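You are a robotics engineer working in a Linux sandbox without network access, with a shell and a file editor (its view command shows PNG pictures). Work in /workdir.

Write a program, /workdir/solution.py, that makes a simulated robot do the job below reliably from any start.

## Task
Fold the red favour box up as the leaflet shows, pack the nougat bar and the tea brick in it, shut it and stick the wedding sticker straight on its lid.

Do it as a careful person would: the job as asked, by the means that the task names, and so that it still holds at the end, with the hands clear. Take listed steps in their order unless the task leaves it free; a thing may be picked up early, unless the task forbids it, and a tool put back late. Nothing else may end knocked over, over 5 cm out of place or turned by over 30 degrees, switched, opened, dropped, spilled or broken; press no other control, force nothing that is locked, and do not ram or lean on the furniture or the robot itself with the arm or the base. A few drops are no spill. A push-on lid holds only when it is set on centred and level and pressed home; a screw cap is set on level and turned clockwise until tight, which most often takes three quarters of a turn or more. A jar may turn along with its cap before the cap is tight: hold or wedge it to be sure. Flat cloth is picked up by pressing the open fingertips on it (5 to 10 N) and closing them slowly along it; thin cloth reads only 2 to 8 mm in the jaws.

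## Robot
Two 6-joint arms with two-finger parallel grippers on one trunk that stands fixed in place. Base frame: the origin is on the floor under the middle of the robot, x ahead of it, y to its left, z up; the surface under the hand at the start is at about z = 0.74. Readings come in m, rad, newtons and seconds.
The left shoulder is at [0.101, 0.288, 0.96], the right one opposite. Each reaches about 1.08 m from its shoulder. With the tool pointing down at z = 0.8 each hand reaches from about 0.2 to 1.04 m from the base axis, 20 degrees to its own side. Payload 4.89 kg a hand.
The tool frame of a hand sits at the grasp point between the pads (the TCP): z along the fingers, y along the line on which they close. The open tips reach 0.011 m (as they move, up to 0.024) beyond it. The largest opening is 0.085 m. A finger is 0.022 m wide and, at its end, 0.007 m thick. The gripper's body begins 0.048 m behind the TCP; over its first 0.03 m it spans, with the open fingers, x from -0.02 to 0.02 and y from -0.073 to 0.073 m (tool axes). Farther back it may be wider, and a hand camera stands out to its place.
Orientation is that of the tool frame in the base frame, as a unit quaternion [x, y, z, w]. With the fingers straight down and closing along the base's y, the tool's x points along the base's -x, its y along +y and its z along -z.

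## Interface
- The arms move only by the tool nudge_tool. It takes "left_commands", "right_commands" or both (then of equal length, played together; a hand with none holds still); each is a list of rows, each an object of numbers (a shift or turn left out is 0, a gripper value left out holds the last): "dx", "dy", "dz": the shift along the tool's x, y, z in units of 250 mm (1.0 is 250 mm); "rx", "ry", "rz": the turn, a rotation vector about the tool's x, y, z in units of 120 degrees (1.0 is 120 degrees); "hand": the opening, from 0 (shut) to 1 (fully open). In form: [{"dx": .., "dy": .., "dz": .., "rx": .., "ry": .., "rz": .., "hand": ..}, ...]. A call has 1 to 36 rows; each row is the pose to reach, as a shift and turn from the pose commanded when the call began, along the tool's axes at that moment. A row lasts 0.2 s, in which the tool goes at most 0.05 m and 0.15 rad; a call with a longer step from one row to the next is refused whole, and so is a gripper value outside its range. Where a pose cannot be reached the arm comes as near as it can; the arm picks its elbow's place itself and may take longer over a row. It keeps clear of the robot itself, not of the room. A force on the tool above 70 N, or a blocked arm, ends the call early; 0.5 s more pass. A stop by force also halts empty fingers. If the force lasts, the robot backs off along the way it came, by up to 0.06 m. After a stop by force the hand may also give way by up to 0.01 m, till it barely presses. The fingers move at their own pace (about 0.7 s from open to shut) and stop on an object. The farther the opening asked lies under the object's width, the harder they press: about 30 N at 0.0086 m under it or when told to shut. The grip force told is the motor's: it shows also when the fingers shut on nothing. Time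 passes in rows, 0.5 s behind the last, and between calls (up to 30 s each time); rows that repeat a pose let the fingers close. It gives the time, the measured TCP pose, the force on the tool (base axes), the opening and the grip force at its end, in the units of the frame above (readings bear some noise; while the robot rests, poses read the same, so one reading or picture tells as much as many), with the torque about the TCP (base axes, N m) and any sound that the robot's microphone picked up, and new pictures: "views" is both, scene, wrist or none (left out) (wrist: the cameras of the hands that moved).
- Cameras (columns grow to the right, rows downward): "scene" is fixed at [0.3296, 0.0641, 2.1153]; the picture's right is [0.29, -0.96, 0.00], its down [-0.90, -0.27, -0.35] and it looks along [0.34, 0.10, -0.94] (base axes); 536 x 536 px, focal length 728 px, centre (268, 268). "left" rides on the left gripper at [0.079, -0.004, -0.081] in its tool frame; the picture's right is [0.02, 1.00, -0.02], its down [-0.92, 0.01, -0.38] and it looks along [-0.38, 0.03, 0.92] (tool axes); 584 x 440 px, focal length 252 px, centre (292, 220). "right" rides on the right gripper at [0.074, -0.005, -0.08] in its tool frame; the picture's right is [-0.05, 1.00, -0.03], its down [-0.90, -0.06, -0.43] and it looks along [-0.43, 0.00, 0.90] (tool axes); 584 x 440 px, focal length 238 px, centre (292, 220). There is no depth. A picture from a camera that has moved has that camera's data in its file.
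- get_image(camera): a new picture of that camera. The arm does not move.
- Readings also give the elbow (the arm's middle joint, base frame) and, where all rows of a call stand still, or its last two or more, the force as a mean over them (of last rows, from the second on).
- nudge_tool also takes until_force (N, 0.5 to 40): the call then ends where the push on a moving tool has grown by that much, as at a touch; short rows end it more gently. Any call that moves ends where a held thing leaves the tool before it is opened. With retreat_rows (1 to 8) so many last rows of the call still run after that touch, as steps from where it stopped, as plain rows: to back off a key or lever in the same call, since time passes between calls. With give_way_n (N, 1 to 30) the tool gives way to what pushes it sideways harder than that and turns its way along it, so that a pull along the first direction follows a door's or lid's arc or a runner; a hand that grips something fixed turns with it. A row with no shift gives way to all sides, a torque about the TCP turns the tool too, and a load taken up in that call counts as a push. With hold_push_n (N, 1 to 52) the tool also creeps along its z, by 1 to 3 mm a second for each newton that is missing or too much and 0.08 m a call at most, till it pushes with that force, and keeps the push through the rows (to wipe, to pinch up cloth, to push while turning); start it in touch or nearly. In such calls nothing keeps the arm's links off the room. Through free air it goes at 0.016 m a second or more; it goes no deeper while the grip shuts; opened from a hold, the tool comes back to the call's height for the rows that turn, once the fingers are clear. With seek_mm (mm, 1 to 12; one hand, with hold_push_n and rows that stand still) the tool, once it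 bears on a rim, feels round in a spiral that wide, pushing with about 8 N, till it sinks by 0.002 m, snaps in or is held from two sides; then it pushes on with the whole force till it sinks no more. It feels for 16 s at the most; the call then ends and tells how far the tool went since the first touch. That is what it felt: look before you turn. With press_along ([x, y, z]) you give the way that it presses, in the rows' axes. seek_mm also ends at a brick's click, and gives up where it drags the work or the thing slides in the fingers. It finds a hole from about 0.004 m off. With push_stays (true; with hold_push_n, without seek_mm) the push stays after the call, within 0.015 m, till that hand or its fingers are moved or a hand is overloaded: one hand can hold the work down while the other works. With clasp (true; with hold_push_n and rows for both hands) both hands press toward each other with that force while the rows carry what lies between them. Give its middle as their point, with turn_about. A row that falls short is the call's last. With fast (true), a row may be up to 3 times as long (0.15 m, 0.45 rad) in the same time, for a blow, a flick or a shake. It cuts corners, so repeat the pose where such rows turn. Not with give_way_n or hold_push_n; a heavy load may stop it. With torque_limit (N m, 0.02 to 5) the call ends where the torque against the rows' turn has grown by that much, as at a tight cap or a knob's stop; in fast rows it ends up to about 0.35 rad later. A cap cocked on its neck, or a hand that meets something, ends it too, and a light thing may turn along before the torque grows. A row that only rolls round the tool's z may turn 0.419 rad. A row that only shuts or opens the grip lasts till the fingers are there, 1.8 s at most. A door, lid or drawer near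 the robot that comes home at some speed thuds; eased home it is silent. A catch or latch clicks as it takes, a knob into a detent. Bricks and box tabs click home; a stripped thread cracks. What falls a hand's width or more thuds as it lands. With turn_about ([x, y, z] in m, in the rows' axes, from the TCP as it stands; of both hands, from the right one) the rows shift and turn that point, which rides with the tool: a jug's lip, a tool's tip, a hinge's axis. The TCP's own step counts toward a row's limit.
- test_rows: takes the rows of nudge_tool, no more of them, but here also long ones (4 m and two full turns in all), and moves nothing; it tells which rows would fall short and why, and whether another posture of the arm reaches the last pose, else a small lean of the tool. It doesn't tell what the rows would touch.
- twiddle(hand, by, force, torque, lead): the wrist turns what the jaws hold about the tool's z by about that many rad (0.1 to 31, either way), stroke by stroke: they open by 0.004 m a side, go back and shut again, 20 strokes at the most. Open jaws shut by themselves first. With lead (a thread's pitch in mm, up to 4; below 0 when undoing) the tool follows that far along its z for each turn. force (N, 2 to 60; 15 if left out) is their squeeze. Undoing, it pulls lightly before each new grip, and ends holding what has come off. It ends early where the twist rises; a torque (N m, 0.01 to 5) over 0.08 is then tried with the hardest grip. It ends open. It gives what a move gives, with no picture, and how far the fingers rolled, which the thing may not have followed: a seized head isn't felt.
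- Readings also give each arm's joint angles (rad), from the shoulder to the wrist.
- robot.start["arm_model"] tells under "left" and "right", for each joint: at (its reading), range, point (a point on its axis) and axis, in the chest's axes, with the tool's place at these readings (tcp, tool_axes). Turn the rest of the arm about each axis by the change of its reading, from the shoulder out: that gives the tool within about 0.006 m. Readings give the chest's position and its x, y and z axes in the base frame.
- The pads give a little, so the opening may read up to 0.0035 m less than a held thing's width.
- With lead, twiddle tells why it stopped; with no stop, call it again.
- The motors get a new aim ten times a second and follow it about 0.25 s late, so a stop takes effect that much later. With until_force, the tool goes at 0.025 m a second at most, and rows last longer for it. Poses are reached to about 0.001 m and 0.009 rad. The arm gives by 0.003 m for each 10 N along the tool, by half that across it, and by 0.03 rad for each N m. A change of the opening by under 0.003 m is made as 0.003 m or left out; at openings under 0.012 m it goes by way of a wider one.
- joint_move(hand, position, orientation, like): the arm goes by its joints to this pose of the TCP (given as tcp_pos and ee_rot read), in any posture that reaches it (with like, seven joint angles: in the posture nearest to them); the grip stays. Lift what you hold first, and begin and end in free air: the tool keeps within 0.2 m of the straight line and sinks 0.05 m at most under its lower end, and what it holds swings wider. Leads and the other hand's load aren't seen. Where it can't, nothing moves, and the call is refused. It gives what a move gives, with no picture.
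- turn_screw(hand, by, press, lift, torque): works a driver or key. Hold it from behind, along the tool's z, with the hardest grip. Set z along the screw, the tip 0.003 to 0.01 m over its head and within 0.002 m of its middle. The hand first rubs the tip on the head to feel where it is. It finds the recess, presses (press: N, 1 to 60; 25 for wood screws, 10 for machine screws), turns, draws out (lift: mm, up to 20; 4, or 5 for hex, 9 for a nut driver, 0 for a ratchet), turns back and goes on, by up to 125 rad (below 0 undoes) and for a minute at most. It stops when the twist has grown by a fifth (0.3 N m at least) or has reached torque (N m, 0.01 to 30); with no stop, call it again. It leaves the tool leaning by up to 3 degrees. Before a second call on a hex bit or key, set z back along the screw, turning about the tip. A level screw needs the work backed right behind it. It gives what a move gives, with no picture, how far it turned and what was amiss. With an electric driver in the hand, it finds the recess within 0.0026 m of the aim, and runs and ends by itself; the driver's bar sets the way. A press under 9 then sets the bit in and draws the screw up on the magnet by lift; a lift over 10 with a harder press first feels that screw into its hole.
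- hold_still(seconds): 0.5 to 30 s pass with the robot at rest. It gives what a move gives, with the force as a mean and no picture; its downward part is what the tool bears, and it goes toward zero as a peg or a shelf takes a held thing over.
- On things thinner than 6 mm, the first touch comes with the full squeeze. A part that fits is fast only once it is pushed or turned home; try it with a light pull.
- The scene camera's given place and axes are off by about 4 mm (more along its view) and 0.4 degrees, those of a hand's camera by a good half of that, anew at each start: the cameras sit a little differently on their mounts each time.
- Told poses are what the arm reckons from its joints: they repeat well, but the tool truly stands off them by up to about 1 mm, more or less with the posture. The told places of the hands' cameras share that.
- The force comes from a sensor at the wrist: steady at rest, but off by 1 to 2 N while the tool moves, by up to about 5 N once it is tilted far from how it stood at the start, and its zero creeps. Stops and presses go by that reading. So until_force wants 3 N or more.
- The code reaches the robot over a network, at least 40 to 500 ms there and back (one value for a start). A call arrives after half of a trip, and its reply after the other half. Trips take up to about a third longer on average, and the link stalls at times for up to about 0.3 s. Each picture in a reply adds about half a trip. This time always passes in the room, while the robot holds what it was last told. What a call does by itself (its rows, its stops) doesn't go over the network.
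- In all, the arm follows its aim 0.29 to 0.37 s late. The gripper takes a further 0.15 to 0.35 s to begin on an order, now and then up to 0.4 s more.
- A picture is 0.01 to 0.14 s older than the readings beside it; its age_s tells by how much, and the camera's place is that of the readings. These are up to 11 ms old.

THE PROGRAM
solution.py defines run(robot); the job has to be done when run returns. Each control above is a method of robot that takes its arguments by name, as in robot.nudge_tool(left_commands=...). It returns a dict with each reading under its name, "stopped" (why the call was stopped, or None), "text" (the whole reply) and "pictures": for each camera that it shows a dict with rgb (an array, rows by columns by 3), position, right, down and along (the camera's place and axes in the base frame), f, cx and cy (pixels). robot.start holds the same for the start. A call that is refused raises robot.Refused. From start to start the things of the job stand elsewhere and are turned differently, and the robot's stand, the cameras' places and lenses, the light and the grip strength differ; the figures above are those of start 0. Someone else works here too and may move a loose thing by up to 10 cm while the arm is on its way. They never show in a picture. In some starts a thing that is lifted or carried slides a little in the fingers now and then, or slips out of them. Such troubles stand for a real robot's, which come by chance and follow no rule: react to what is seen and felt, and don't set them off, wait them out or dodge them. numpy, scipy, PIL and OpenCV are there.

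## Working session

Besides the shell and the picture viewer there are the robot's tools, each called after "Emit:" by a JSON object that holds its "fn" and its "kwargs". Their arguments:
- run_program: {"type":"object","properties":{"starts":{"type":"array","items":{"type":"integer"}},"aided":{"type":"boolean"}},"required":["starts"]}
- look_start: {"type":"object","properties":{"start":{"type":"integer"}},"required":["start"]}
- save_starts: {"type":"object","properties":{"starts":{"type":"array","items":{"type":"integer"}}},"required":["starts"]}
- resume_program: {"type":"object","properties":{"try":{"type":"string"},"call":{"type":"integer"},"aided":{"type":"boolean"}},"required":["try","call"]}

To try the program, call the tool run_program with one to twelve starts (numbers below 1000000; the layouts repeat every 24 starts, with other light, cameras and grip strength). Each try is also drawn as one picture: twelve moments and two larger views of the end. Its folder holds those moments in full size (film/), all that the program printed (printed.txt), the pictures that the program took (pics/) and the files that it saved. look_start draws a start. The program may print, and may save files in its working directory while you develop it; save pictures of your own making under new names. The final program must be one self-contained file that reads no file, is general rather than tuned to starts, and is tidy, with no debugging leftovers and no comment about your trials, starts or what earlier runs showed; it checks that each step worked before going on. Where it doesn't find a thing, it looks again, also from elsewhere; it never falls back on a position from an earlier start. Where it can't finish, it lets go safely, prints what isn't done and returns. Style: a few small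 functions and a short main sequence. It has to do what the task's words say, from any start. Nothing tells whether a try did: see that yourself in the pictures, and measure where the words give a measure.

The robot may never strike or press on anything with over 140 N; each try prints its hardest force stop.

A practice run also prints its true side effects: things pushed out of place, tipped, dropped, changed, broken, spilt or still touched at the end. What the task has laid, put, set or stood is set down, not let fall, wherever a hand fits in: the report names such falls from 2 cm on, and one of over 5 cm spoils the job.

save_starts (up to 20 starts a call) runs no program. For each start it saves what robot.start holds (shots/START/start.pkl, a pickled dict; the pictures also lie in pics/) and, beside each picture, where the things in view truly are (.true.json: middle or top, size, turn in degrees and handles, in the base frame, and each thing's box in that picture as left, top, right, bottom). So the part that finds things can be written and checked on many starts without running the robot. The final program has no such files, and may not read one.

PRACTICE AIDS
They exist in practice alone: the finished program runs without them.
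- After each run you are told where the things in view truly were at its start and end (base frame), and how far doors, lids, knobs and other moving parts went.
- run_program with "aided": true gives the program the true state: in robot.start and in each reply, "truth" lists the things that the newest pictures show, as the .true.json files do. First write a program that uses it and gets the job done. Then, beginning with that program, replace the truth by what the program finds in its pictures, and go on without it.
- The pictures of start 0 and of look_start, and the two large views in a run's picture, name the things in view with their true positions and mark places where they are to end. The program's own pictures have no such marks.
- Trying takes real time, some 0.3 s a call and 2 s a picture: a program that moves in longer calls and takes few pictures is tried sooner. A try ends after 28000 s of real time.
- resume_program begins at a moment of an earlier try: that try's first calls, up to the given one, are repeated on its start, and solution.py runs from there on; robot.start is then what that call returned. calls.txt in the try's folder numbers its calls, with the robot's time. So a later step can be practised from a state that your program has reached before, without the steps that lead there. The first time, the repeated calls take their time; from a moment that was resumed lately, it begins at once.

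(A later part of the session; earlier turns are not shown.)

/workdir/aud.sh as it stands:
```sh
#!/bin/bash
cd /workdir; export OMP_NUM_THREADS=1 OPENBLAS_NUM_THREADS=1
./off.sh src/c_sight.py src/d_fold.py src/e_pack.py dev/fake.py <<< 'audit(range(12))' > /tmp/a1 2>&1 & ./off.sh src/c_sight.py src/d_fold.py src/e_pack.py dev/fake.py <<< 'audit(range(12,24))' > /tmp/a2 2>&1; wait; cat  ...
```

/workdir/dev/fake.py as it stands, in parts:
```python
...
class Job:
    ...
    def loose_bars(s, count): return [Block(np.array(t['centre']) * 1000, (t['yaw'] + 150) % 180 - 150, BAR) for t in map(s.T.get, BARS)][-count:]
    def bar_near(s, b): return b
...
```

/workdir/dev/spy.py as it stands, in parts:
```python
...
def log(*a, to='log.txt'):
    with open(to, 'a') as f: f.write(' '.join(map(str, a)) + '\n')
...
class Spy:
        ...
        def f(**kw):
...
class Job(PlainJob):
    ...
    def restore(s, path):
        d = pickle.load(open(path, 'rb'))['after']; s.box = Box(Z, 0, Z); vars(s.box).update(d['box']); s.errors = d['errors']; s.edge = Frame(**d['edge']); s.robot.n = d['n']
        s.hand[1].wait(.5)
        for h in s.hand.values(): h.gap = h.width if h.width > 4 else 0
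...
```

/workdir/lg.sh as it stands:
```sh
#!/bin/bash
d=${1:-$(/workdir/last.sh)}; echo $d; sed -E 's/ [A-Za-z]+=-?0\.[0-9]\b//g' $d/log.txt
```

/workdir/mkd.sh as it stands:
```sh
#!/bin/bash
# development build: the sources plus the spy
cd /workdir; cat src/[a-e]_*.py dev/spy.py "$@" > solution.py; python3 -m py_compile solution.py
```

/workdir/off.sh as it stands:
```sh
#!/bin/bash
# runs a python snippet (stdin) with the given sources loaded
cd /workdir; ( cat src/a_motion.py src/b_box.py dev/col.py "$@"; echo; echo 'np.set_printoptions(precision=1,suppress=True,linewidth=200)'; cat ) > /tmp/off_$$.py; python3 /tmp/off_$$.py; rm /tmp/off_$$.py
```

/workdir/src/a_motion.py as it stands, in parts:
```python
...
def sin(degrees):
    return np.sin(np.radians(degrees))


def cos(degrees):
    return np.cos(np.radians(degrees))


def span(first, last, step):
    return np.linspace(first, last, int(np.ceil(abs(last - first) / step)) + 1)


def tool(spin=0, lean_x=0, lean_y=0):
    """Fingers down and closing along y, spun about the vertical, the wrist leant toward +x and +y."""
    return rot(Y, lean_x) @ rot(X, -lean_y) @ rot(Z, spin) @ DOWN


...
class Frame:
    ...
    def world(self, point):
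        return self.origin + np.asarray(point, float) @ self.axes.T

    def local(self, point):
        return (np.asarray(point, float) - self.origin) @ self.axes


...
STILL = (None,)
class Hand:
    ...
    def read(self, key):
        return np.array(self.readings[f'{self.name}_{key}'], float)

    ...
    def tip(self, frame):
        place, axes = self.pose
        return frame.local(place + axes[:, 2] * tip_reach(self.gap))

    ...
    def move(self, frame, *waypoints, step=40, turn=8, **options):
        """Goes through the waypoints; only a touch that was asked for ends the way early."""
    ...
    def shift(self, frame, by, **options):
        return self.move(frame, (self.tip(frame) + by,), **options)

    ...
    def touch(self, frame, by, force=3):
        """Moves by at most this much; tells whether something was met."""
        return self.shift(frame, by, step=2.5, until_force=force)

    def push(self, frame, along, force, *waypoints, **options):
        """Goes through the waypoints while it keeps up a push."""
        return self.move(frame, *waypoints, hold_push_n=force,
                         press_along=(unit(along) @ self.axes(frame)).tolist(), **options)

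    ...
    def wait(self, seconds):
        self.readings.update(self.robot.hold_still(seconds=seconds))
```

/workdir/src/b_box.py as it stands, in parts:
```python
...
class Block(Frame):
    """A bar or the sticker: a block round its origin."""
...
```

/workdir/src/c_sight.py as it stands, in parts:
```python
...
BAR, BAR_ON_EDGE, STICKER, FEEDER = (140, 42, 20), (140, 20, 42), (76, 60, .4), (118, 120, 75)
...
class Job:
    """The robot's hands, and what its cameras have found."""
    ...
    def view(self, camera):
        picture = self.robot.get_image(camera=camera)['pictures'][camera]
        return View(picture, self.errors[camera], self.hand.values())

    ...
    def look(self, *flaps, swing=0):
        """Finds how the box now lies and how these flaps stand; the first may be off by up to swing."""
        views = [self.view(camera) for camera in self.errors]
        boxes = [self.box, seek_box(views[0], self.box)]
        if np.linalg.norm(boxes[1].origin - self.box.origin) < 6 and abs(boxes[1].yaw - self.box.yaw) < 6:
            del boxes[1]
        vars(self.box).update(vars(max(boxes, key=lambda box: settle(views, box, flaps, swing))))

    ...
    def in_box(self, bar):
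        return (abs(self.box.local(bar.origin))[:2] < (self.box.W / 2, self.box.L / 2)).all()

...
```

```bash
cd /workdir && cat dev/fake.py dev/col.py; cat dev/tr.py dev/tl.py
```

```text
import pickle, sys, collections
from scipy.spatial import cKDTree
BARS = ('nougat bar', 'tea brick')
def check(*a): pass
def truth_of(s):
    T = {}
    for c in ['scene', 'left', 'right']:
        for t in json.load(open(f'shots/{s}/pics/000_{c}.true.json'))['things']: T[t['name'].replace('red favour box ', '')] = t
    t = T['wedding sticker']; T['label feeder'] = dict(centre=Frame(np.array(t['centre']) * 1000, t['yaw'] + 90).world([45, 0, -37]) / 1000, yaw=t['yaw'], size=[.12, .118, .075])
    return T
class FakeHand(Hand):
    def move(self, frame, *way, step=40, turn=8, **o):
        poses = self.plan(frame, [w for w in way if w is not STILL] or [STILL], 25, 15)
        f = sys._getframe(1)
        while f.f_code.co_name in ('shift', 'touch', 'push', 'press', 'bear_on', 'pinch', 'let_go', 'lift_flap'): f = f.f_back
        tag = f'{f.f_code.co_name}/{self.name[0]}'
        for p, R, g in poses:
            self.readings[self.name + '_tcp_pos'] = p / 1000; self.readings[self.name + '_ee_rot'] = Rotation.from_matrix(R).as_quat(); self.gap = g
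            self.job.audit(self, tag)
        return True
    def touch(self, frame, by, force=3): return self.shift(frame, np.array(by) * .6)
    def grip(self, g): self.gap = g
    def wait(self, s): pass
    width = property(lambda s: 10)
class Job:
    def __init__(s, n):
        class R: start = pickle.load(open(f'shots/{n}/start.pkl', 'rb'))
        s.readings = dict(R.start); s.hand = {d: FakeHand(R, d, s.readings) for d in SIDES}
        for h in s.hand.values(): h.job = s
        s.T = T = truth_of(n); b = T['red favour box']; P = lambda k: np.array(T[k]['pivot']) * 1000
        H = np.mean([np.linalg.norm(P(a + ' wall top') - P(a + ' outer wall')) for a in ('left', 'right') if a + ' wall top' in T and a + ' outer wall' in T])
        s.box = Box(np.array(b['centre']) * 1000 - 1.5 * Z, b['yaw'] + 90, (*np.array(b['size'][:2]) * 1000, H))
        s.edge = find_table_edge(View(load_pic(f'shots/{n}/pics/000_scene.png'), np.zeros(6)), s.box); s.o = f'({s.box.origin[0]:.0f},{s.box.origin[1]:.0f},{s.box.yaw:.0f})'; s.bad = {}; Job.last = s
    def survey(s): pass
    def look(s, *a):
        b = s.box; L, W, H = b.L, b.W, b.H
        if sys._getframe(1).f_code.co_name == 'slide_blank':
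            s.note('bars', -crowding(b, s.loose_bars(2), [(-W / 2, W / 2, L / 2 + 2 * H + 8), (-W / 2 - 20, 1.5 * W + H - 20, L / 2 + 47), (0, 1.5 * W + 2 * H - 9, L / 2 - 16)]), 0)
            s.note('edge', s.edge.local(b.world([(-W / 2 + k, d * y, 0) for d in SIDES for k, y in ((0, L / 2), (30, L / 2 + 2 * H))]))[:, 0].min(), 28)
    def rep(s, *a): pass
    def angle(s, flap, guess, r=0):
        v = {50: 90, 60: 92, 85: 87}.get(guess, guess); s.box.folds[flap] = v; return v
    def loose_bars(s, count): return [Block(np.array(t['centre']) * 1000, (t['yaw'] + 150) % 180 - 150, BAR) for t in map(s.T.get, BARS)][-count:]
    def bar_near(s, b): return b
    def sticker_near(s, b): return b
    def sticker(s): t = s.T['wedding sticker']; return Frame(np.array(t['centre']) * 1000, t['yaw'] + 90)
    def note(s, k, v, lim):
        if v < lim: s.bad[k] = min(s.bad.get(k, 1e9), v)
    def audit(s, h, tag):
        tip, R = h.tip(WORLD), h.axes(WORLD)
        s.note(tag + ' reach', h.slack(WORLD, tip + R[:, 2] * (tip_reach(0) - tip_reach(h.gap)), R), 2)
        C = lambda h: cloud(round(h.gap / 5) * 5)[0][::5] @ h.axes(WORLD).T + h.tip(WORLD)
        P = C(h)
        for n in ('label feeder', *BARS):
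            if n in BARS and any(w in tag for w in ('bar', 'pack', 'shut', 'stick')): continue
            t = s.T[n]; Q = abs(Frame(np.array(t['centre']) * 1000, t['yaw']).local(P)) - np.array(t['size']) * 500
            s.note(tag + ' ' + n.split()[0], (np.linalg.norm(np.maximum(Q, 0), axis=1) + np.minimum(Q.max(1), 0)).min(), 5)
        o = s.hand[-h.side]
        if np.linalg.norm(o.tip(WORLD) - tip) < 260: s.note(tag + ' hands', cKDTree(C(o)).query(P, distance_upper_bound=40)[0].min(), 8)
def audit(starts):
    for n in starts:
        main(n); b = Job.last.box
        print(n, Job.last.o, f'({b.origin[0]:.0f},{b.origin[1]:.0f},{b.yaw:.0f})', '; '.join(f'{k} {v:.0f}' for k, v in Job.last.bad.items()), flush=True)
# offline clearance checker
import functools, json, glob
@functools.lru_cache(None)
def cloud(gap):
    P=[]; lab=[]; sh=tip_reach(0)-tip_reach(gap)
    def ring(b,x0,x1,y0,y1,name,full=False):
        xs,ys=span(x0,x1,3),span(y0,y1,3)
        for x in xs:
            for y in ys:
                if full or x in(xs[0],xs[-1]) or y in(ys[0],ys[-1]): P.append((x,y,-b)); lab.append(name)
    for b in span(0,105,2.5):
        o=np.interp(b,[0,3,7,20,37,47,53],[4,6.5,9,12,21,29,31])+gap/2 if b<=53 else np.interp(b,[53,88-sh*1.5,95-sh,105],[31+gap/2,64+gap*.11,67+gap*.07,45])
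        w=np.interp(b,[0,20,40,55,60,105],[11,11,13.5,13.5,19.5,20])
        i=gap/2 if b<=38 else (min(gap/2+4,np.interp(b,[45,75],[gap/2+4,4])) if b<72-sh else 0)
        for s in(1,-1): ring(b,-w,w,s*i,s*o,('tip' if b<8 else 'pad' if b<=25 else 'knuckle' if b<56 else 'link')+'+-'[s<0],b==0 or abs(b-73+sh)<2)
    for b in span(105-sh,320,5):
        r=np.interp(b+sh,[105,125],[25,39])
        for a in span(0,360,7): P.append((r*cos(a),39*sin(a),-b)); lab.append('wrist')
    for b in span(105,135,3): ring(b-sh,65,97,-25,20,'camera',b==105)
    for b in span(135,160,5): ring(b-sh,35,75,-8,8,'bracket')
    for b in span(96,138,4): ring(b-sh,-57,-30,-20,20,'plug',b==96)
    return np.array(P),np.array(lab)
def poly_dist(Q,O):
    A,B=O,np.roll(O,-1,0); d=B-A
    t=np.clip(((Q[:,None]-A)*d).sum(-1)/(d*d).sum(-1),0,1)
    D=np.linalg.norm(Q[:,None]-A-t[...,None]*d,axis=-1).min(1)
    y=Q[:,1:2]; cross=((A[:,1]>y)!=(B[:,1]>y))&(Q[:,0:1]<A[:,0]+(y-A[:,1])*d[:,0]/(d[:,1]+1e-12))
    return np.where(cross.sum(1)%2==1,0,D)
def clearance(box,tip,axes,gap,within=8):
    P,lab=cloud(round(gap)); P=P@axes.T+tip; out={}
    for n,(p,A,O) in box.panels().items():
        Q=(P-p)@A.T; m=(abs(Q[:,2])<25)&(Q[:,:2]>O.min(0)-within).all(1)&(Q[:,:2]<O.max(0)+within).all(1)
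        if not m.any(): continue
        Q=Q[m]; e=poly_dist(Q[:,:2],O); d=np.hypot(e,np.maximum(abs(Q[:,2])-1.5,0)); k=d.argmin()
        if d[k]<within: out[n]=f'{d[k]:.0f} {lab[m][k]}' if d[k]>0 else f'HIT{(d==0).sum()} '+'/'.join(sorted(set(lab[m][d==0])))
    k=P[:,2].argmin()
    if P[k,2]<3: out['table']=f'{P[k,2]:.0f} {lab[k]}'
    return '; '.join(f"{n if isinstance(n,str) else n[0]+''.join('+-'[v<0] for v in n[1:])} {v}" for n,v in out.items())
NAMES={'front wall':('wall',-1),'back wall':('wall',1),'lid':'lid','tuck flap':'tuck'}
for _n,_s in(('left',1),('right',-1)):
    NAMES.update({_n+' front ear':('ear',-1,_s),_n+' back ear':('ear',1,_s),_n+' outer wall':('outer',_s),_n+' wall top':('rim',_s),_n+' inner wall':('inner',_s),_n+' lid wing':('wing',_s)})
def load_pic(f):
    c=json.load(open(f[:-4]+'.json')); c['rgb']=cv2.imread(f)[...,::-1].copy(); return c
def proj(c,P):
    d=np.asarray(P)-np.array(c['position'])*1000; z=d@c['along']
    return np.stack([c['cx']+c['f']*(d@c['right'])/z,c['cy']+c['f']*(d@c['down'])/z],-1)
def draw(c,box,sc=2,pts=None):
    im=cv2.resize(c['rgb'][...,::-1],None,fx=sc,fy=sc,interpolation=cv2.INTER_CUBIC)
    if box:
      for n,(p,A,O) in box.panels().items():
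        W=box.world(p+O@A[:2])
        if ((W-np.array(c['position'])*1000)@c['along']).min()>5: cv2.polylines(im,[(proj(c,W)*sc*16).astype(np.int32)],True,(255,255,0),1,cv2.LINE_AA,4)
    if pts is not None:
        for u in proj(c,pts)*sc: cv2.circle(im,(int(u[0]),int(u[1])),0,(0,255,0),-1)
    return im
def follow(box,name,way,a0,n=3):
    a=a0
    for p,q in zip(way,way[1:]):
        for t in np.arange(1,n+1)/n:
            tip=np.add(p[0],t*np.subtract(q[0],p[0])); ax=p[1]@Rotation.from_rotvec(Rotation.from_matrix(p[1].T@q[1]).as_rotvec()*t).as_matrix()
            key=name if isinstance(name,str) else name[0]+''.join('+-'[v<0] for v in name[1:])
            while True:
                box.folds[name]=a; c=clearance(box,tip,ax,p[2]+t*(q[2]-p[2]),7)
                if key+' HIT' not in c or a>179: break
                a+=2
            if t==1 or 'HIT' in c: print(a,tip,c)
import pickle
def things(lst): return {t['name'].replace('red favour box ', ''): t for t in lst}
def truth_of(s):
    T = {}
    for c in ['scene', 'left', 'right']: T.update(things(json.load(open(f'shots/{s}/pics/000_{c}.true.json'))['things']))
    return T
def true_box(T, H=None):
    b = T['red favour box']; P = lambda k: np.array(T[k]['pivot']) * 1000; yaw = (b['yaw'] + 180) % 180 - 90
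    if H is None: H = np.mean([np.linalg.norm(P(a + ' wall top') - P(a + ' outer wall')) for a in ('left', 'right') if a + ' wall top' in T and a + ' outer wall' in T])
    for k in ('inner wall', 'outer wall'):
        if 'left ' + k in T and 'right ' + k in T:
            d = P('left ' + k) - P('right ' + k); yaw = np.degrees(np.arctan2(-d[0], d[1])); break
    return Box(np.array(b['centre']) * 1000 - 1.5 * Z, yaw, (*np.array(b['size'][:2]) * 1000, H), {NAMES[k]: v['now'] for k, v in T.items() if k in NAMES})
def frame_of(t, add=0): return Frame(np.array(t['centre']) * 1000, t['yaw'] + add)
def views_of(p,key='after'):
    out=[]
    for c in p['pics']:
        c=dict(c,rgb=cv2.imdecode(c['png'],1)); v=View(c,p[key]['errors'][c['camera']]); v.hidden=cv2.imdecode(c['hidden'],0); v.rgb=c['rgb']; out.append(v)
    return out
def shot(s):
    st=pickle.load(open(f'shots/{s}/start.pkl','rb')); v=View(st['pictures']['scene'],np.zeros(6)); v.rgb=st['pictures']['scene']['rgb']; return v,truth_of(s),st
import os,time
SHORT = {v:k for k,v in NAMES.items()}
def replay(f,args=None,kw=None,folds={}):
    p=pickle.load(open(f,'rb')); V=views_of(p); j=Job.__new__(Job); j.errors=p['after']['errors']; j.box=Box(Z,0,Z); vars(j.box).update(p['before']['box']); j.box.folds.update(folds)
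    j.view=lambda c: V[['scene','left','right'].index(c)]
    args=p['args'] if args is None else args; t0=time.time(); j.look(*args,**(p['kw'] if kw is None else kw)); T=p['T']; B=j.box
    e=-B.local(np.array(T['red favour box']['centre'])*1000)[:2] if 'red favour box' in T else B.origin
    return f"{f[5:8]}/{f[-13:-9]} {e} "+' '.join(f"{B.folds[k]:.0f}({T[SHORT[k]]['now'] if SHORT[k] in T else ''})" for k in args)+f' {time.time()-t0:.0f}s',B,V,p
```

View /workdir/runs/050_start8/film.png

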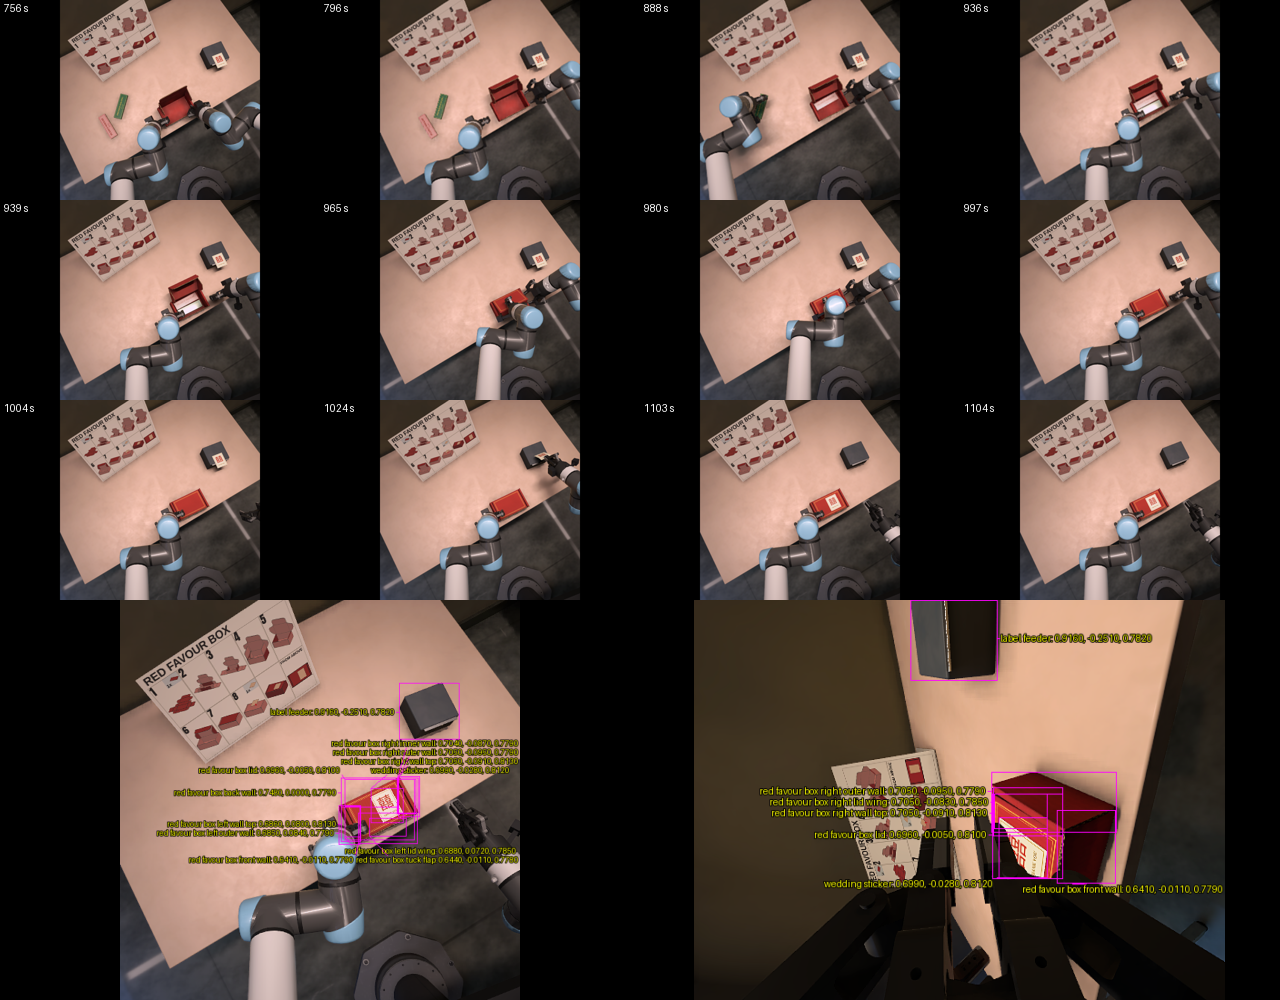

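```bash
cd /workdir && python3 - <<'E'
s=open('dev/fake.py').read()
s=s.replace("    def bar_near(s, b): return b\n","""    def in_box(s, bar): return (abs(s.box.local(bar.origin))[:2] < (s.box.W / 2, s.box.L / 2)).all()
    def bars_near(s, m):
        if s.in_box(Frame(m)):
            s.k = getattr(s, 'k', -1) + 1
            return [Block(s.box.world([x, 0, 13]), s.box.yaw - 90, BAR) for x in ([0], [s.box.W / 2 - 23], [s.box.W / 2 - 23, -15])[s.k]]
        return s.loose_bars(2)
""")
s=s.replace("    width = property(lambda s: 10)","    width = property(lambda s: 41 if 29 < s.gap < 31 and 'bar' in sys._getframe(1).f_code.co_name else 10)\n    gap = 85")
open('dev/fake.py','w').write(s)
E
(time ./aud.sh) 2>&1 | tail -40
```

```text
Traceback (most recent call last):
  File "/tmp/off_6690.py", line 1498, in <module>
    audit(range(12))
    ~~~~~^^^^^^^^^^^
  File "/tmp/off_6690.py", line 1494, in audit
    main(n); b = Job.last.box
    ~~~~^^^
  File "/tmp/off_6690.py", line 1424, in main
    shut_lid(job)
    ~~~~~~~~^^^^^
  File "/tmp/off_6690.py", line 1284, in shut_lid
    raise Trouble('the lid does not stay shut')
Trouble: the lid does not stay shut
Traceback (most recent call last):
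  File "/tmp/off_6691.py", line 1498, in <module>
    audit(range(12,24))
    ~~~~~^^^^^^^^^^^^^^
  File "/tmp/off_6691.py", line 1494, in audit
    main(n); b = Job.last.box
    ~~~~^^^
  File "/tmp/off_6691.py", line 1424, in main
    shut_lid(job)
    ~~~~~~~~^^^^^
  File "/tmp/off_6691.py", line 1284, in shut_lid
    raise Trouble('the lid does not stay shut')
Trouble: the lid does not stay shut

real	0m5.701s
user	0m10.087s
sys	0m0.079s
```

Emit:
{"fn": "run_program", "kwargs": {"starts": [1,4,5], "aided": true}}

```text
start 1: the program ran to its end; ended at 208 s after 111 calls; force stops 0; side effects: fav box front is still touched; picture: runs/051_start1/film.png
truly, at the start (base frame, m): red favour box middle [0.739, -0.2, 0.733], turned -84.0 degrees; nougat bar middle [1.026, 0.049, 0.742], turned -157.0 degrees; red favour box inside top [0.744, -0.199, 0.735], turned -84.0 degrees; tea brick middle [0.793, 0.138, 0.742], turned -158.0 degrees; wedding sticker middle [0.715, -0.544, 0.806], turned -118.0 degrees; red favour box left inner wall middle [0.717, 0.001, 0.733], turned to 0.0 degrees (shut 90.0, open 0.0); red favour box left front ear middle [0.639, -0.09, 0.733], turned to -0.0 degrees (shut 90.0, open 0.0); red favour box left wall top middle [0.721, -0.034, 0.733], turned to 0.0 degrees (shut 90.0, open 0.0); red favour box left outer wall middle [0.725, -0.069, 0.733], turned to -0.0 degrees (shut 90.0, open 0.0); red favour box right front ear middle [0.665, -0.329, 0.733], turned to -0.0 degrees (shut 90.0, open 0.0); red favour box front wall middle [0.651, -0.21, 0.733], turned to 0.0 degrees (shut 90.0, open 0.0); red favour box right wall top middle [0.758, -0.366, 0.733], turned to 0.0 degrees (shut 90.0, open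 0.0); red favour box right outer wall middle [0.754, -0.33, 0.733], turned to -0.0 degrees (shut 90.0, open 0.0); red favour box right inner wall middle [0.761, -0.401, 0.733], turned to 0.0 degrees (shut 90.0, open 0.0); red favour box left back ear middle [0.813, -0.07, 0.733], turned to 0.0 degrees (shut 90.0, open 0.0); label feeder middle [0.755, -0.565, 0.769], turned -118.0 degrees
truly, at the end (base frame, m): red favour box middle [0.741, -0.168, 0.734], turned -95.0 degrees; nougat bar middle [1.026, 0.049, 0.742], turned -157.0 degrees; red favour box inside top [0.745, -0.169, 0.735], turned -95.0 degrees; tea brick middle [0.793, 0.138, 0.742], turned -158.0 degrees; wedding sticker middle [0.715, -0.544, 0.806], turned -118.0 degrees; red favour box front wall middle [0.683, -0.164, 0.767], turned to 88.1 degrees (shut 90.0, open 0.0); red favour box right front ear middle [0.673, -0.284, 0.765], turned to 0.0 degrees (shut 90.0, open 0.0); red favour box left lid wing middle [0.926, -0.072, 0.733], turned to 0.0 degrees (shut 90.0, open 0.0); red favour box lid middle [0.917, -0.183, 0.733], turned to 0.1 degrees (shut 90.0, open 0.0); red favour box left back ear middle [0.838, -0.055, 0.733], turned to 0.2 degrees (shut 90.0, open 0.0); red favour box right outer wall middle [0.73, -0.299, 0.734], turned to 0.3 degrees (shut 90.0, open 0.0); red favour box back wall middle [0.83, -0.176, 0.733], turned to 0.7 degrees (shut 90.0, open 0.0); red favour box left front ear middle [0.693, -0.044, 0.765], turned to 0.0 degrees (shut 90.0, open 0.0); red favour box tuck flap middle [1.001, -0.19, 0.733], turned to 0.0 degrees (shut 90.0, open 0.0); red favour box right wall top middle [0.727, -0.335, 0.734], turned to 0.0 degrees (shut 90.0, open 0.0); red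 favour box right back ear middle [0.818, -0.296, 0.733], turned to 0.2 degrees (shut 90.0, open 0.0)
truly, parts that move: red favour box left inner wall turns from 90 (shut) to 0 (open) degrees: 0 at the start, 0 to 0 on the way, -0 at the end; red favour box left front ear turns from 90 (shut) to 0 (open) degrees: -0 at the start, -0 to -0 on the way, 0 at the end; red favour box left wall top turns from 90 (shut) to 0 (open) degrees: 0 at the start, 0 to 0 on the way, -0 at the end; red favour box left outer wall turns from 90 (shut) to 0 (open) degrees: -0 at the start, -0 to 0.4 on the way, 0.3 at the end; red favour box right front ear turns from 90 (shut) to 0 (open) degrees: -0 at the start, -0 to -0 on the way, 0 at the end; red favour box front wall turns from 90 (shut) to 0 (open) degrees: 0 at the start, 0 to 90.2 on the way, 88.1 at the end; red favour box right wall top turns from 90 (shut) to 0 (open) degrees: 0 at the start, 0 to 0 on the way, 0 at the end; red favour box right outer wall turns from 90 (shut) to 0 (open) degrees: -0 at the start, -0 to 0.4 on the way, 0.3 at the end

start 4: the program ran to its end; ended at 435 s after 187 calls; force stops 0; side effects: fav box left inner is still touched; picture: runs/051_start4/film.png
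truly, at the start (base frame, m): red favour box middle [0.708, -0.11, 0.735], turned -98.0 degrees; nougat bar middle [0.883, 0.161, 0.744], turned -127.0 degrees; red favour box inside top [0.712, -0.111, 0.737], turned -98.0 degrees; tea brick middle [0.821, 0.261, 0.744], turned 17.0 degrees; wedding sticker middle [0.964, -0.321, 0.808], turned -86.0 degrees; red favour box left inner wall middle [0.737, 0.088, 0.735], turned to 0.0 degrees (shut 90.0, open 0.0); red favour box left wall top middle [0.732, 0.052, 0.735], turned to 0.0 degrees (shut 90.0, open 0.0); red favour box left outer wall middle [0.727, 0.016, 0.735], turned to -0.0 degrees (shut 90.0, open 0.0); red favour box left front ear middle [0.64, 0.016, 0.735], turned to -0.0 degrees (shut 90.0, open 0.0); red favour box right inner wall middle [0.679, -0.309, 0.735], turned to 0.0 degrees (shut 90.0, open 0.0); red favour box right wall top middle [0.684, -0.273, 0.735], turned to 0.0 degrees (shut 90.0, open 0.0); red favour box right outer wall middle [0.69, -0.237, 0.735], turned to -0.0 degrees (shut 90.0, open 0.0); red favour box left back ear middle [0.809, -0.009, 0.735], turned to 0.0 degrees (shut 90.0, open 0.0); red favour box right front ear middle [0.607, -0.211, 0.735], turned to -0.0 degrees (shut 90.0, open 0.0); red favour box right back ear middle [0.776, -0.236, 0.735], turned to 0.0 degrees (shut 90.0, open 0.0); red favour box front wall middle [0.623, -0.098, 0.735], turned to -0.0 degrees (shut 90.0, open 0.0)
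truly, at the end (base frame, m): red favour box middle [0.711, -0.11, 0.735], turned -92.0 degrees; nougat bar middle [0.883, 0.161, 0.744], turned -127.0 degrees; red favour box inside top [0.715, -0.111, 0.737], turned -92.0 degrees; tea brick middle [0.821, 0.261, 0.744], turned 17.0 degrees; wedding sticker middle [0.964, -0.321, 0.808], turned -86.0 degrees; red favour box left inner wall middle [0.717, 0.09, 0.735], turned to 0.5 degrees (shut 90.0, open 0.0); red favour box left wall top middle [0.716, 0.054, 0.735], turned to -0.4 degrees (shut 90.0, open 0.0); red favour box left outer wall middle [0.715, 0.017, 0.735], turned to 0.0 degrees (shut 90.0, open 0.0); red favour box right lid wing middle [0.76, -0.22, 0.854], turned to 0.5 degrees (shut 90.0, open 0.0); red favour box left front ear middle [0.679, -0.014, 0.77], turned to 79.2 degrees (shut 90.0, open 0.0); red favour box left back ear middle [0.743, -0.021, 0.767], turned to 92.2 degrees (shut 90.0, open 0.0); red favour box right front ear middle [0.673, -0.207, 0.77], turned to 74.3 degrees (shut 90.0, open 0.0); red favour box right outer wall middle [0.707, -0.238, 0.736], turned to 0.2 degrees (shut 90.0, open 0.0); red favour box right wall top middle [0.706, -0.275, 0.736], turned to -0.4 degrees (shut 90.0, open 0.0); red favour box right back ear middle [0.774, -0.223, 0.767], turned to -33.3 degrees (shut 90.0, open 0.0); red favour box left lid wing middle [0.766, -0.004, 0.854], turned to 1.3 degrees (shut 90.0, open 0.0)
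truly, parts that move: red favour box left inner wall turns from 90 (shut) to 0 (open) degrees: 0 at the start, 0 to 0.6 on the way, 0.5 at the end; red favour box left wall top turns from 90 (shut) to 0 (open) degrees: 0 at the start, -0.4 to 0.5 on the way, -0.4 at the end; red favour box left outer wall turns from 90 (shut) to 0 (open) degrees: -0 at the start, -0.8 to 0.5 on the way, 0 at the end; red favour box left front ear turns from 90 (shut) to 0 (open) degrees: -0 at the start, -23.7 to 139.7 on the way, 79.2 at the end; red favour box right inner wall turns from 90 (shut) to 0 (open) degrees: 0 at the start, 0 to 0.6 on the way, 0.4 at the end; red favour box right wall top turns from 90 (shut) to 0 (open) degrees: 0 at the start, -0.5 to 0.1 on the way, -0.4 at the end; red favour box right outer wall turns from 90 (shut) to 0 (open) degrees: -0 at the start, -0.7 to 0.3 on the way, 0.2 at the end; red favour box left back ear turns from 90 (shut) to 0 (open) degrees: 0 at the start, -65.7 to 158.8 on the way, 92.2 at the end

start 5: the program ran to its end; ended at 392 s after 187 calls; force stops 0; side effects: fav box right inner is still touched; picture: runs/051_start5/film.png
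truly, at the start (base frame, m): red favour box middle [0.77, 0.246, 0.75], turned -72.0 degrees; nougat bar middle [0.792, 0.589, 0.759], turned 21.0 degrees; red favour box inside top [0.774, 0.247, 0.752], turned -72.0 degrees; tea brick middle [0.565, 0.597, 0.759], turned 66.0 degrees; wedding sticker middle [0.913, -0.065, 0.823], turned -89.0 degrees; red favour box left inner wall middle [0.712, 0.429, 0.75], turned to 0.0 degrees (shut 90.0, open 0.0); red favour box right front ear middle [0.723, 0.107, 0.75], turned to -0.0 degrees (shut 90.0, open 0.0); red favour box left wall top middle [0.722, 0.398, 0.75], turned to 0.0 degrees (shut 90.0, open 0.0); red favour box left front ear middle [0.651, 0.332, 0.75], turned to -0.0 degrees (shut 90.0, open 0.0); red favour box left outer wall middle [0.732, 0.366, 0.75], turned to -0.0 degrees (shut 90.0, open 0.0); red favour box front wall middle [0.686, 0.219, 0.75], turned to 0.0 degrees (shut 90.0, open 0.0); red favour box right outer wall middle [0.808, 0.126, 0.75], turned to -0.0 degrees (shut 90.0, open 0.0); red favour box right wall top middle [0.818, 0.094, 0.75], turned to 0.0 degrees (shut 90.0, open 0.0); red favour box left back ear middle [0.817, 0.385, 0.75], turned to 0.0 degrees (shut 90.0, open 0.0); red favour box right inner wall middle [0.828, 0.063, 0.75], turned to 0.0 degrees (shut 90.0, open 0.0); red favour box left lid wing middle [0.905, 0.401, 0.75], turned to 0.0 degrees (shut 90.0, open 0.0)
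truly, at the end (base frame, m): red favour box middle [0.686, 0.161, 0.751], turned -82.0 degrees; nougat bar middle [0.792, 0.589, 0.759], turned 21.0 degrees; red favour box inside top [0.691, 0.162, 0.752], turned -82.0 degrees; tea brick middle [0.565, 0.597, 0.759], turned 66.0 degrees; wedding sticker middle [0.913, -0.065, 0.823], turned -89.0 degrees; red favour box right inner wall middle [0.714, -0.029, 0.75], turned to 0.4 degrees (shut 90.0, open 0.0); red favour box right wall top middle [0.709, 0.004, 0.75], turned to -0.4 degrees (shut 90.0, open 0.0); red favour box right outer wall middle [0.704, 0.036, 0.751], turned to 0.0 degrees (shut 90.0, open 0.0); red favour box left lid wing middle [0.73, 0.275, 0.867], turned to 0.4 degrees (shut 90.0, open 0.0); red favour box right front ear middle [0.664, 0.059, 0.782], turned to 78.1 degrees (shut 90.0, open 0.0); red favour box right back ear middle [0.733, 0.074, 0.779], turned to 89.3 degrees (shut 90.0, open 0.0); red favour box left front ear middle [0.635, 0.253, 0.782], turned to 77.2 degrees (shut 90.0, open 0.0); red favour box left wall top middle [0.663, 0.318, 0.751], turned to -0.3 degrees (shut 90.0, open 0.0); red favour box left outer wall middle [0.668, 0.285, 0.751], turned to 0.1 degrees (shut 90.0, open 0.0); red favour box right lid wing middle [0.761, 0.064, 0.867], turned to 1.3 degrees (shut 90.0, open 0.0); red favour box left inner wall middle [0.658, 0.35, 0.751], turned to 0.3 degrees (shut 90.0, open 0.0)
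truly, parts that move: red favour box left inner wall turns from 90 (shut) to 0 (open) degrees: 0 at the start, 0 to 0.5 on the way, 0.3 at the end; red favour box right front ear turns from 90 (shut) to 0 (open) degrees: -0 at the start, -19.7 to 138.6 on the way, 78.1 at the end; red favour box left wall top turns from 90 (shut) to 0 (open) degrees: 0 at the start, -0.4 to 0.2 on the way, -0.3 at the end; red favour box left front ear turns from 90 (shut) to 0 (open) degrees: -0 at the start, -19.7 to 137 on the way, 77.2 at the end; red favour box left outer wall turns from 90 (shut) to 0 (open) degrees: -0 at the start, -0.9 to 0.3 on the way, 0.1 at the end; red favour box front wall turns from 90 (shut) to 0 (open) degrees: 0 at the start, -18.8 to 145.2 on the way, 83.2 at the end; red favour box right outer wall turns from 90 (shut) to 0 (open) degrees: -0 at the start, -0.1 to 0.7 on the way, 0 at the end; red favour box right wall top turns from 90 (shut) to 0 (open) degrees: 0 at the start, -0.4 to 0.3 on the way, -0.4 at the end
```

```bash
cd /workdir; for s in 1 4 5; do ./lg.sh runs/051_start$s; tail -5 runs/051_start$s/trace.txt; done; sed -i 's/v = {50: 90, 60: 92, 85: 87}/v = {50: 90, 60: 92, 85: 87, 65: 90}/' dev/fake.py; ./aud.sh 2>&1 | tail -30
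```

```text
runs/051_start1
survey err [0.3 0.3 0.1] -0.1 LWH [199.7 114.1  64.1] [ 1.7  0.1 -0.3]
#49 take_front_wall F=-0(0)  
#65 take_front_wall mv 4,0/0 F=0(0)  
#81 take_front_wall mv 5,0/0 F=2(2)  
#98 take_front_wall F=44(45)  
#109 slide_blank tilt1/z1 F=89(88)  
  #111 bear_on:714 left hand out of reach, approached as far as the arm can: row 1 (row 1: joint 3 at its end (1 is at the shoulder); short by 0.018 m and 0.035 rad)
EXC Trouble('the left hand cannot reach') ['fold_box:1165', 'fold_long_walls:964', 'break_back_crease:898', 'bear_on:714', 'move:174', 'nudge:140']
#104 slide_blank:880 l:41,266,131.0 f-0,-0,1 g0.0 
#105 slide_blank:882 r:-56,-25,45.6 f-0,-0,-0 g2.7 
#106 slide_blank:883 r:-68,18,43.6 f-0,0,1 g2.7 
#110 break_back_crease:897 l:159,60,79.7 f-0,-1,2 g0.0 
#111 bear_on:714 l:158,61,74.1 f-0,-1,2 g0.0 
runs/051_start4
survey err [ 0.2 -0.4  0.1] 0.2 LWH [190.8 107.5  66.2] [ 2.8  0.5 -0.5]
#49 take_front_wall F=46(46)  
#60 slide_blank F=89(89)  
#84 raise_back_wall B=53  
#95 overfold_wall B=82(82) | Lbe=-10 Rbe=-11
#105 overfold_wall B=115(95)!! | Lbe=-25 Rbe=-33
#117 overfold_wall F=87(87) | Lfe=-10 Rfe=-10
#122 fold_ears Lfe=-9(-10)  
#129 fold_ears Lfe=80(79)  
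#132 fold_ears Lbe=-28(-25)  
#140 fold_ears mv -4,0/1 Lbe=96(92)  
#153 fold_ears Rfe=-10(-10)  
#160 fold_ears Rfe=78(78)  
#163 fold_ears Rbe=-33(-33)  
#171 fold_ears Rbe=-33(-33)  
#179 fold_ears Rbe=-34(-33) | Rfe=74
#187 fold_ears Rbe=110(-33)!!  
EXC Trouble('an ear does not stay folded in') ['fold_box:1169', 'fold_ears:1010', 'check:24']
#180 sweep_back_ear:995 r:86,-118,15.6 f1,-1,1 g0.0 
#181 sweep_back_ear:996 r:25,-61,11.8 f-1,0,-0 g0.0 
#182 sweep_back_ear:996 r:25,-61,11.8 f-1,0,-0 g0.0 
#183 sweep_back_ear:997 r:0,-136,49.8 f-1,1,0 g0.0 
#184 stand_by:757 r:-19,-140,125.4 f-0,-0,-0 g85.1 
runs/051_start5
survey err [-0.4 -0.4 -0. ] -0.1 LWH [194.  117.4  59. ] [ 2.   0.4 -0.8]
#49 take_front_wall mv 3,2/0 err -0.6,1.8/-0.1 F=40(40)  
#60 slide_blank F=90(89)  
#84 raise_back_wall B=52  
#95 overfold_wall B=83(83) | Lbe=-10 Rbe=-10
#105 overfold_wall B=92(92) | Lbe=-23 Rbe=-14
#117 overfold_wall mv 4,1/1 F=86(85) | Lfe=-6 Rfe=-6
#122 fold_ears Rfe=-6(-6)  
#129 fold_ears Rfe=80(78)  
#132 fold_ears Rbe=-17(-14)  
#140 fold_ears Rbe=91(89)  
#153 fold_ears Lfe=-6(-6)  
#160 fold_ears Lfe=-0(77)!!  
#163 fold_ears Lbe=-26  
#171 fold_ears Lbe=-30  
#179 fold_ears Lbe=-32  
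#187 fold_ears Lbe=-33  
EXC Trouble('an ear does not stay folded in') ['fold_box:1169', 'fold_ears:1010', 'check:24']
#180 sweep_back_ear:995 l:91,120,14.4 f-2,0,-1 g0.0 
#181 sweep_back_ear:996 l:31,63,10.6 f-0,0,-2 g0.0 
#182 sweep_back_ear:996 l:31,63,10.6 f-0,-0,-2 g0.0 
#183 sweep_back_ear:997 l:-0,138,49.8 f-1,-1,-2 g0.0 
#184 stand_by:757 l:-19,141,125.7 f0,-0,-0 g84.8 
0 (713,193,-1) (711,193,-5) 
1 (739,-200,6) (722,-180,-3) raise_outer_wall/r label 4
2 (723,-143,-9) (727,-83,-8) pack/l reach -1
3 (701,154,-2) (687,197,0) 
4 (708,-110,-8) (708,-110,-1) 
5 (770,246,18) (693,180,-1) edge 26
6 (763,-91,-27) (739,-133,-5) break_back_crease/l reach -2; pack/l reach 1
7 (735,-68,-7) (733,-68,-5) 
8 (718,135,4) (719,120,4) sweep_back_ear/l tea 3
9 (740,-143,-7) (737,-97,-5) pack/l reach 2
10 (727,-5,-18) (728,-5,-10) pack/l reach -2
11 (747,-36,19) (734,9,-11) sweep_back_ear/r label -9; pack/l reach 0
12 (751,62,27) (727,60,-4) break_back_crease/r label 2
13 (739,126,23) (725,124,5) sweep_back_ear/l nougat 2
14 (761,-74,13) (711,-39,-3) pack/l reach -3
15 (763,123,6) (753,92,4) sweep_back_ear/l nougat 3
16 (708,178,1) (698,222,2) 
17 (728,-194,-39) (699,-173,-5) pack/l reach -1
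18 (739,118,-8) (731,104,-8) sweep_back_ear/l nougat 3; pack/l reach 2
19 (718,87,16) (702,99,8) 
20 (735,100,-12) (734,100,-13) pack/l reach -4
21 (763,-1,-31) (722,-6,-15) 
22 (730,-22,-11) (740,-37,-4) pack/l reach -2; pick_bar/l reach 2
23 (755,-2,-20) (741,48,-11) bars -4; edge 23; sweep_back_ear/l tea 3; pick_bar/l reach 2; pack/l reach -1
```

```bash
cd /workdir && awk '{n=substr($1,2)+0} n>=24 && n<=100' runs/051_start1/trace.txt | cut -c1-70; echo; awk '{n=substr($1,2)+0} n>=24 && n<=50' runs/051_start4/trace.txt | cut -c1-70
```

```text
#24 bear_on:714 l:18,-16,19.7 f-1,-1,1 g50.5 
#25 bear_on:715 l:18,-15,8.8 f-1,-1,3 g50.5 T
#26 bear_on:716 l:19,-16,8.1 f-8,6,48 g52.1 
#27 bear_on:716 l:19,-16,8.3 f-4,1,52 g51.6 
#28 bear_on:716 l:19,-15,8.3 f-4,1,52 g52.1 
#32 take_front_wall:819 r:-120,-87,89.2 f-1,1,0 g0.0 
#33 lift_flap:785 r:-113,-26,11.3 f-0,0,0 g0.0 
#34 lift_flap:786 r:-112,-26,3.1 f-0,1,1 g0.0 T
#35 lift_flap:788 r:-138,-26,0.8 f-0,0,0 g0.0 
#36 lift_flap:789 r:-137,-26,0.5 f0,0,0 g0.0 
#37 lift_flap:790 r:-132,-26,0.4 f-3,1,1 g0.0 T
#38 lift_flap:791 r:-132,-26,0.1 f-3,2,1 g0.0 T
#39 lift_flap:792 r:-132,-26,0.2 f-15,-1,7 g0.0 
#40 lift_flap:796 r:-131,-26,10.3 f-15,1,-1 g0.0 
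#41 lift_flap:796 r:-102,-26,31.0 f-0,1,0 g0.0 
#42 lift_flap:796 r:-89,-26,37.0 f-0,0,0 g0.0 
#43 lift_flap:796 r:-74,-26,40.3 f-0,0,0 g0.0 
#45 lift_flap:800 r:-70,-26,46.7 f-0,1,-0 g0.0 
#46 take_front_wall:822 r:-95,-26,79.4 f-1,1,-1 g59.9 
#50 lift_flap:785 r:-112,-25,11.5 f0,0,0 g0.0 
#51 lift_flap:786 r:-112,-26,2.9 f-0,1,1 g0.0 T
#52 lift_flap:788 r:-139,-26,1.2 f-0,1,0 g0.0 
#53 lift_flap:789 r:-137,-26,0.0 f0,0,0 g0.0 
#54 lift_flap:790 r:-132,-26,-0.2 f-2,1,1 g0.0 T
#55 lift_flap:791 r:-132,-26,-0.2 f-2,1,1 g0.0 T
#56 lift_flap:792 r:-132,-26,-0.1 f-18,0,8 g0.0 
#57 lift_flap:796 r:-128,-26,9.6 f-18,-0,-0 g0.0 
#58 lift_flap:796 r:-100,-26,30.1 f-0,0,0 g0.0 
#59 lift_flap:796 r:-84,-26,33.0 f-1,0,0 g0.0 
#61 lift_flap:800 r:-77,-26,43.1 f-0,-0,0 g0.0 
#62 take_front_wall:822 r:-94,-25,78.7 f-1,-0,-1 g59.9 
#66 lift_flap:785 r:-113,-26,12.1 f-0,0,0 g0.0 
#67 lift_flap:786 r:-112,-26,2.9 f-0,-0,1 g0.0 T
#68 lift_flap:788 r:-138,-26,0.8 f-0,1,1 g0.0 
#69 lift_flap:789 r:-137,-26,0.6 f0,0,1 g0.0 
#70 lift_flap:790 r:-132,-26,0.2 f-3,1,1 g0.0 T
#71 lift_flap:791 r:-132,-26,0.1 f-3,1,1 g0.0 T
#72 lift_flap:792 r:-132,-26,0.2 f-22,-1,8 g0.0 
#73 lift_flap:796 r:-127,-26,9.3 f-20,-0,-0 g0.0 
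#74 lift_flap:796 r:-102,-27,31.2 f-0,0,0 g0.0 
#75 lift_flap:796 r:-80,-26,29.7 f-0,1,0 g0.0 
#77 lift_flap:800 r:-72,-27,39.6 f0,1,-1 g0.0 
#78 take_front_wall:822 r:-95,-26,79.3 f-0,1,-1 g59.9 
#82 lift_flap:785 r:-112,-26,11.8 f-0,1,1 g0.0 
#83 lift_flap:786 r:-112,-26,3.1 f-1,1,2 g0.0 T
#84 lift_flap:788 r:-138,-25,0.5 f0,0,0 g0.0 
#85 lift_flap:789 r:-138,-26,0.2 f0,0,0 g0.0 
#86 lift_flap:790 r:-132,-26,0.1 f-3,1,0 g0.0 T
#87 lift_flap:791 r:-132,-26,-0.1 f-3,1,1 g0.0 T
#88 lift_flap:792 r:-132,-26,0.0 f-22,-1,8 g0.0 
#89 lift_flap:796 r:-131,-27,9.6 f-24,-1,1 g0.0 
#90 lift_flap:796 r:-118,-26,38.3 f-17,-1,8 g0.0 
#91 lift_flap:796 r:-102,-27,53.4 f-13,-0,13 g0.0 
#92 lift_flap:796 r:-81,-26,61.9 f-7,-1,16 g0.0 
#94 lift_flap:800 r:-77,-26,59.9 f-2,0,-2 g0.0 
#95 take_front_wall:822 r:-95,-26,80.1 f0,0,-1 g59.9 
#99 pinch:804 r:-57,-26,42.6 f-4,1,0 g2.7 
#100 let_go:720 l:12,-15,7.7 f10,-0,18 g51.3 

#24 bear_on:714 r:16,14,15.5 f1,1,1 g50.0 
#25 bear_on:715 r:16,14,9.3 f-0,0,2 g50.0 T
#26 bear_on:716 r:17,14,8.1 f-9,-0,50 g53.3 
#27 bear_on:716 r:17,14,8.3 f-7,1,52 g52.4 
#28 bear_on:716 r:17,14,8.3 f-3,-0,52 g52.4 
#32 take_front_wall:819 l:-119,87,90.0 f-0,1,-0 g0.0 
#33 lift_flap:785 l:-111,25,11.2 f0,1,-0 g0.0 
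#34 lift_flap:786 l:-110,26,3.3 f-1,-0,0 g0.0 T
#35 lift_flap:788 l:-138,25,0.8 f-0,0,-0 g0.0 
#36 lift_flap:789 l:-135,27,1.0 f-1,-0,-0 g0.0 
#37 lift_flap:790 l:-130,26,0.9 f-2,0,0 g0.0 T
#38 lift_flap:791 l:-130,26,-3.4 f-1,0,0 g0.0 
#39 lift_flap:792 l:-130,26,-3.8 f-16,2,6 g0.0 
#40 lift_flap:796 l:-129,26,6.6 f-16,3,-2 g0.0 
#41 lift_flap:796 l:-117,26,34.0 f-15,3,4 g0.0 
#42 lift_flap:796 l:-100,26,48.8 f-7,0,3 g0.0 
#43 lift_flap:796 l:-76,27,49.4 f-4,-1,1 g0.0 
#45 lift_flap:800 l:-71,27,54.8 f-2,1,-2 g0.0 
#46 take_front_wall:822 l:-91,26,82.7 f-0,0,-1 g60.5 
#50 pinch:804 l:-54,26,43.9 f0,-1,1 g3.2 
```

```bash
cd /workdir && cat > dev/x.py <<'E'
def main(robot):
    job=Job(robot); job.restore('/workdir/runs/051_start1/0031_look.pkl'); box=job.box; side=-1; hand=job.hand[side]
    crease = np.array([-box.W / 2, side * 26, 0]); outward=-X; length=box.H
    hand.move(box, (crease + [-box.H, side * 60, 90], tool(), 0))
    ray=lambda a: outward*cos(a)+Z*sin(a)
    def st():
        job.view('right'); a=job.robot.T['front wall']['now']; t=hand.tip(box); f=hand.force(box)
        return '%.1fs a%.1f z%.1f d%.1f f%.0f,%.0f'%(hand.readings['time_s']-t0,a,t[2],1.5+length*sin(a)+1.5-t[2],f[0],f[2])
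    for force,stp,lean in ((16,1.5,0),(16,4,0),(10,1.5,0),(16,1.5,3),(16,1.5,10),(16,12,3)):
        axes=tool(0,lean)
        edge = crease + outward * (length + 11)
        hand.move(box, (edge + 6 * outward + 30 * Z, axes, 0), (edge + 6 * outward + 8 * Z,))
        hand.touch(box,-12*Z,4); z0=hand.tip(box)[2]
        hand.shift(box,.7*Z)
        hand.touch(box, -18 * outward, 3.5)
        hand.touch(box, -5 * Z, 6)
        hand.push(box, -ray(10), force, *[STILL] * 8, push_stays=True)
        t0=hand.readings['time_s']; out=[st()]
        centre = hand.tip(box) - length * outward
        hand.push(box, -ray(6), force, *[(centre + length * ray(a),) for a in span(0,12,stp)[1:]], push_stays=True)
        for k in range(4):
            out.append(st()); hand.wait(1)
        log(force,stp,lean,'z0 %.1f'%z0,' | '.join(out))
        hand.shift(box,10*outward); hand.shift(box,20*Z); job.look()
E
./mkd.sh dev/x.py
```

```text
(no output)
```

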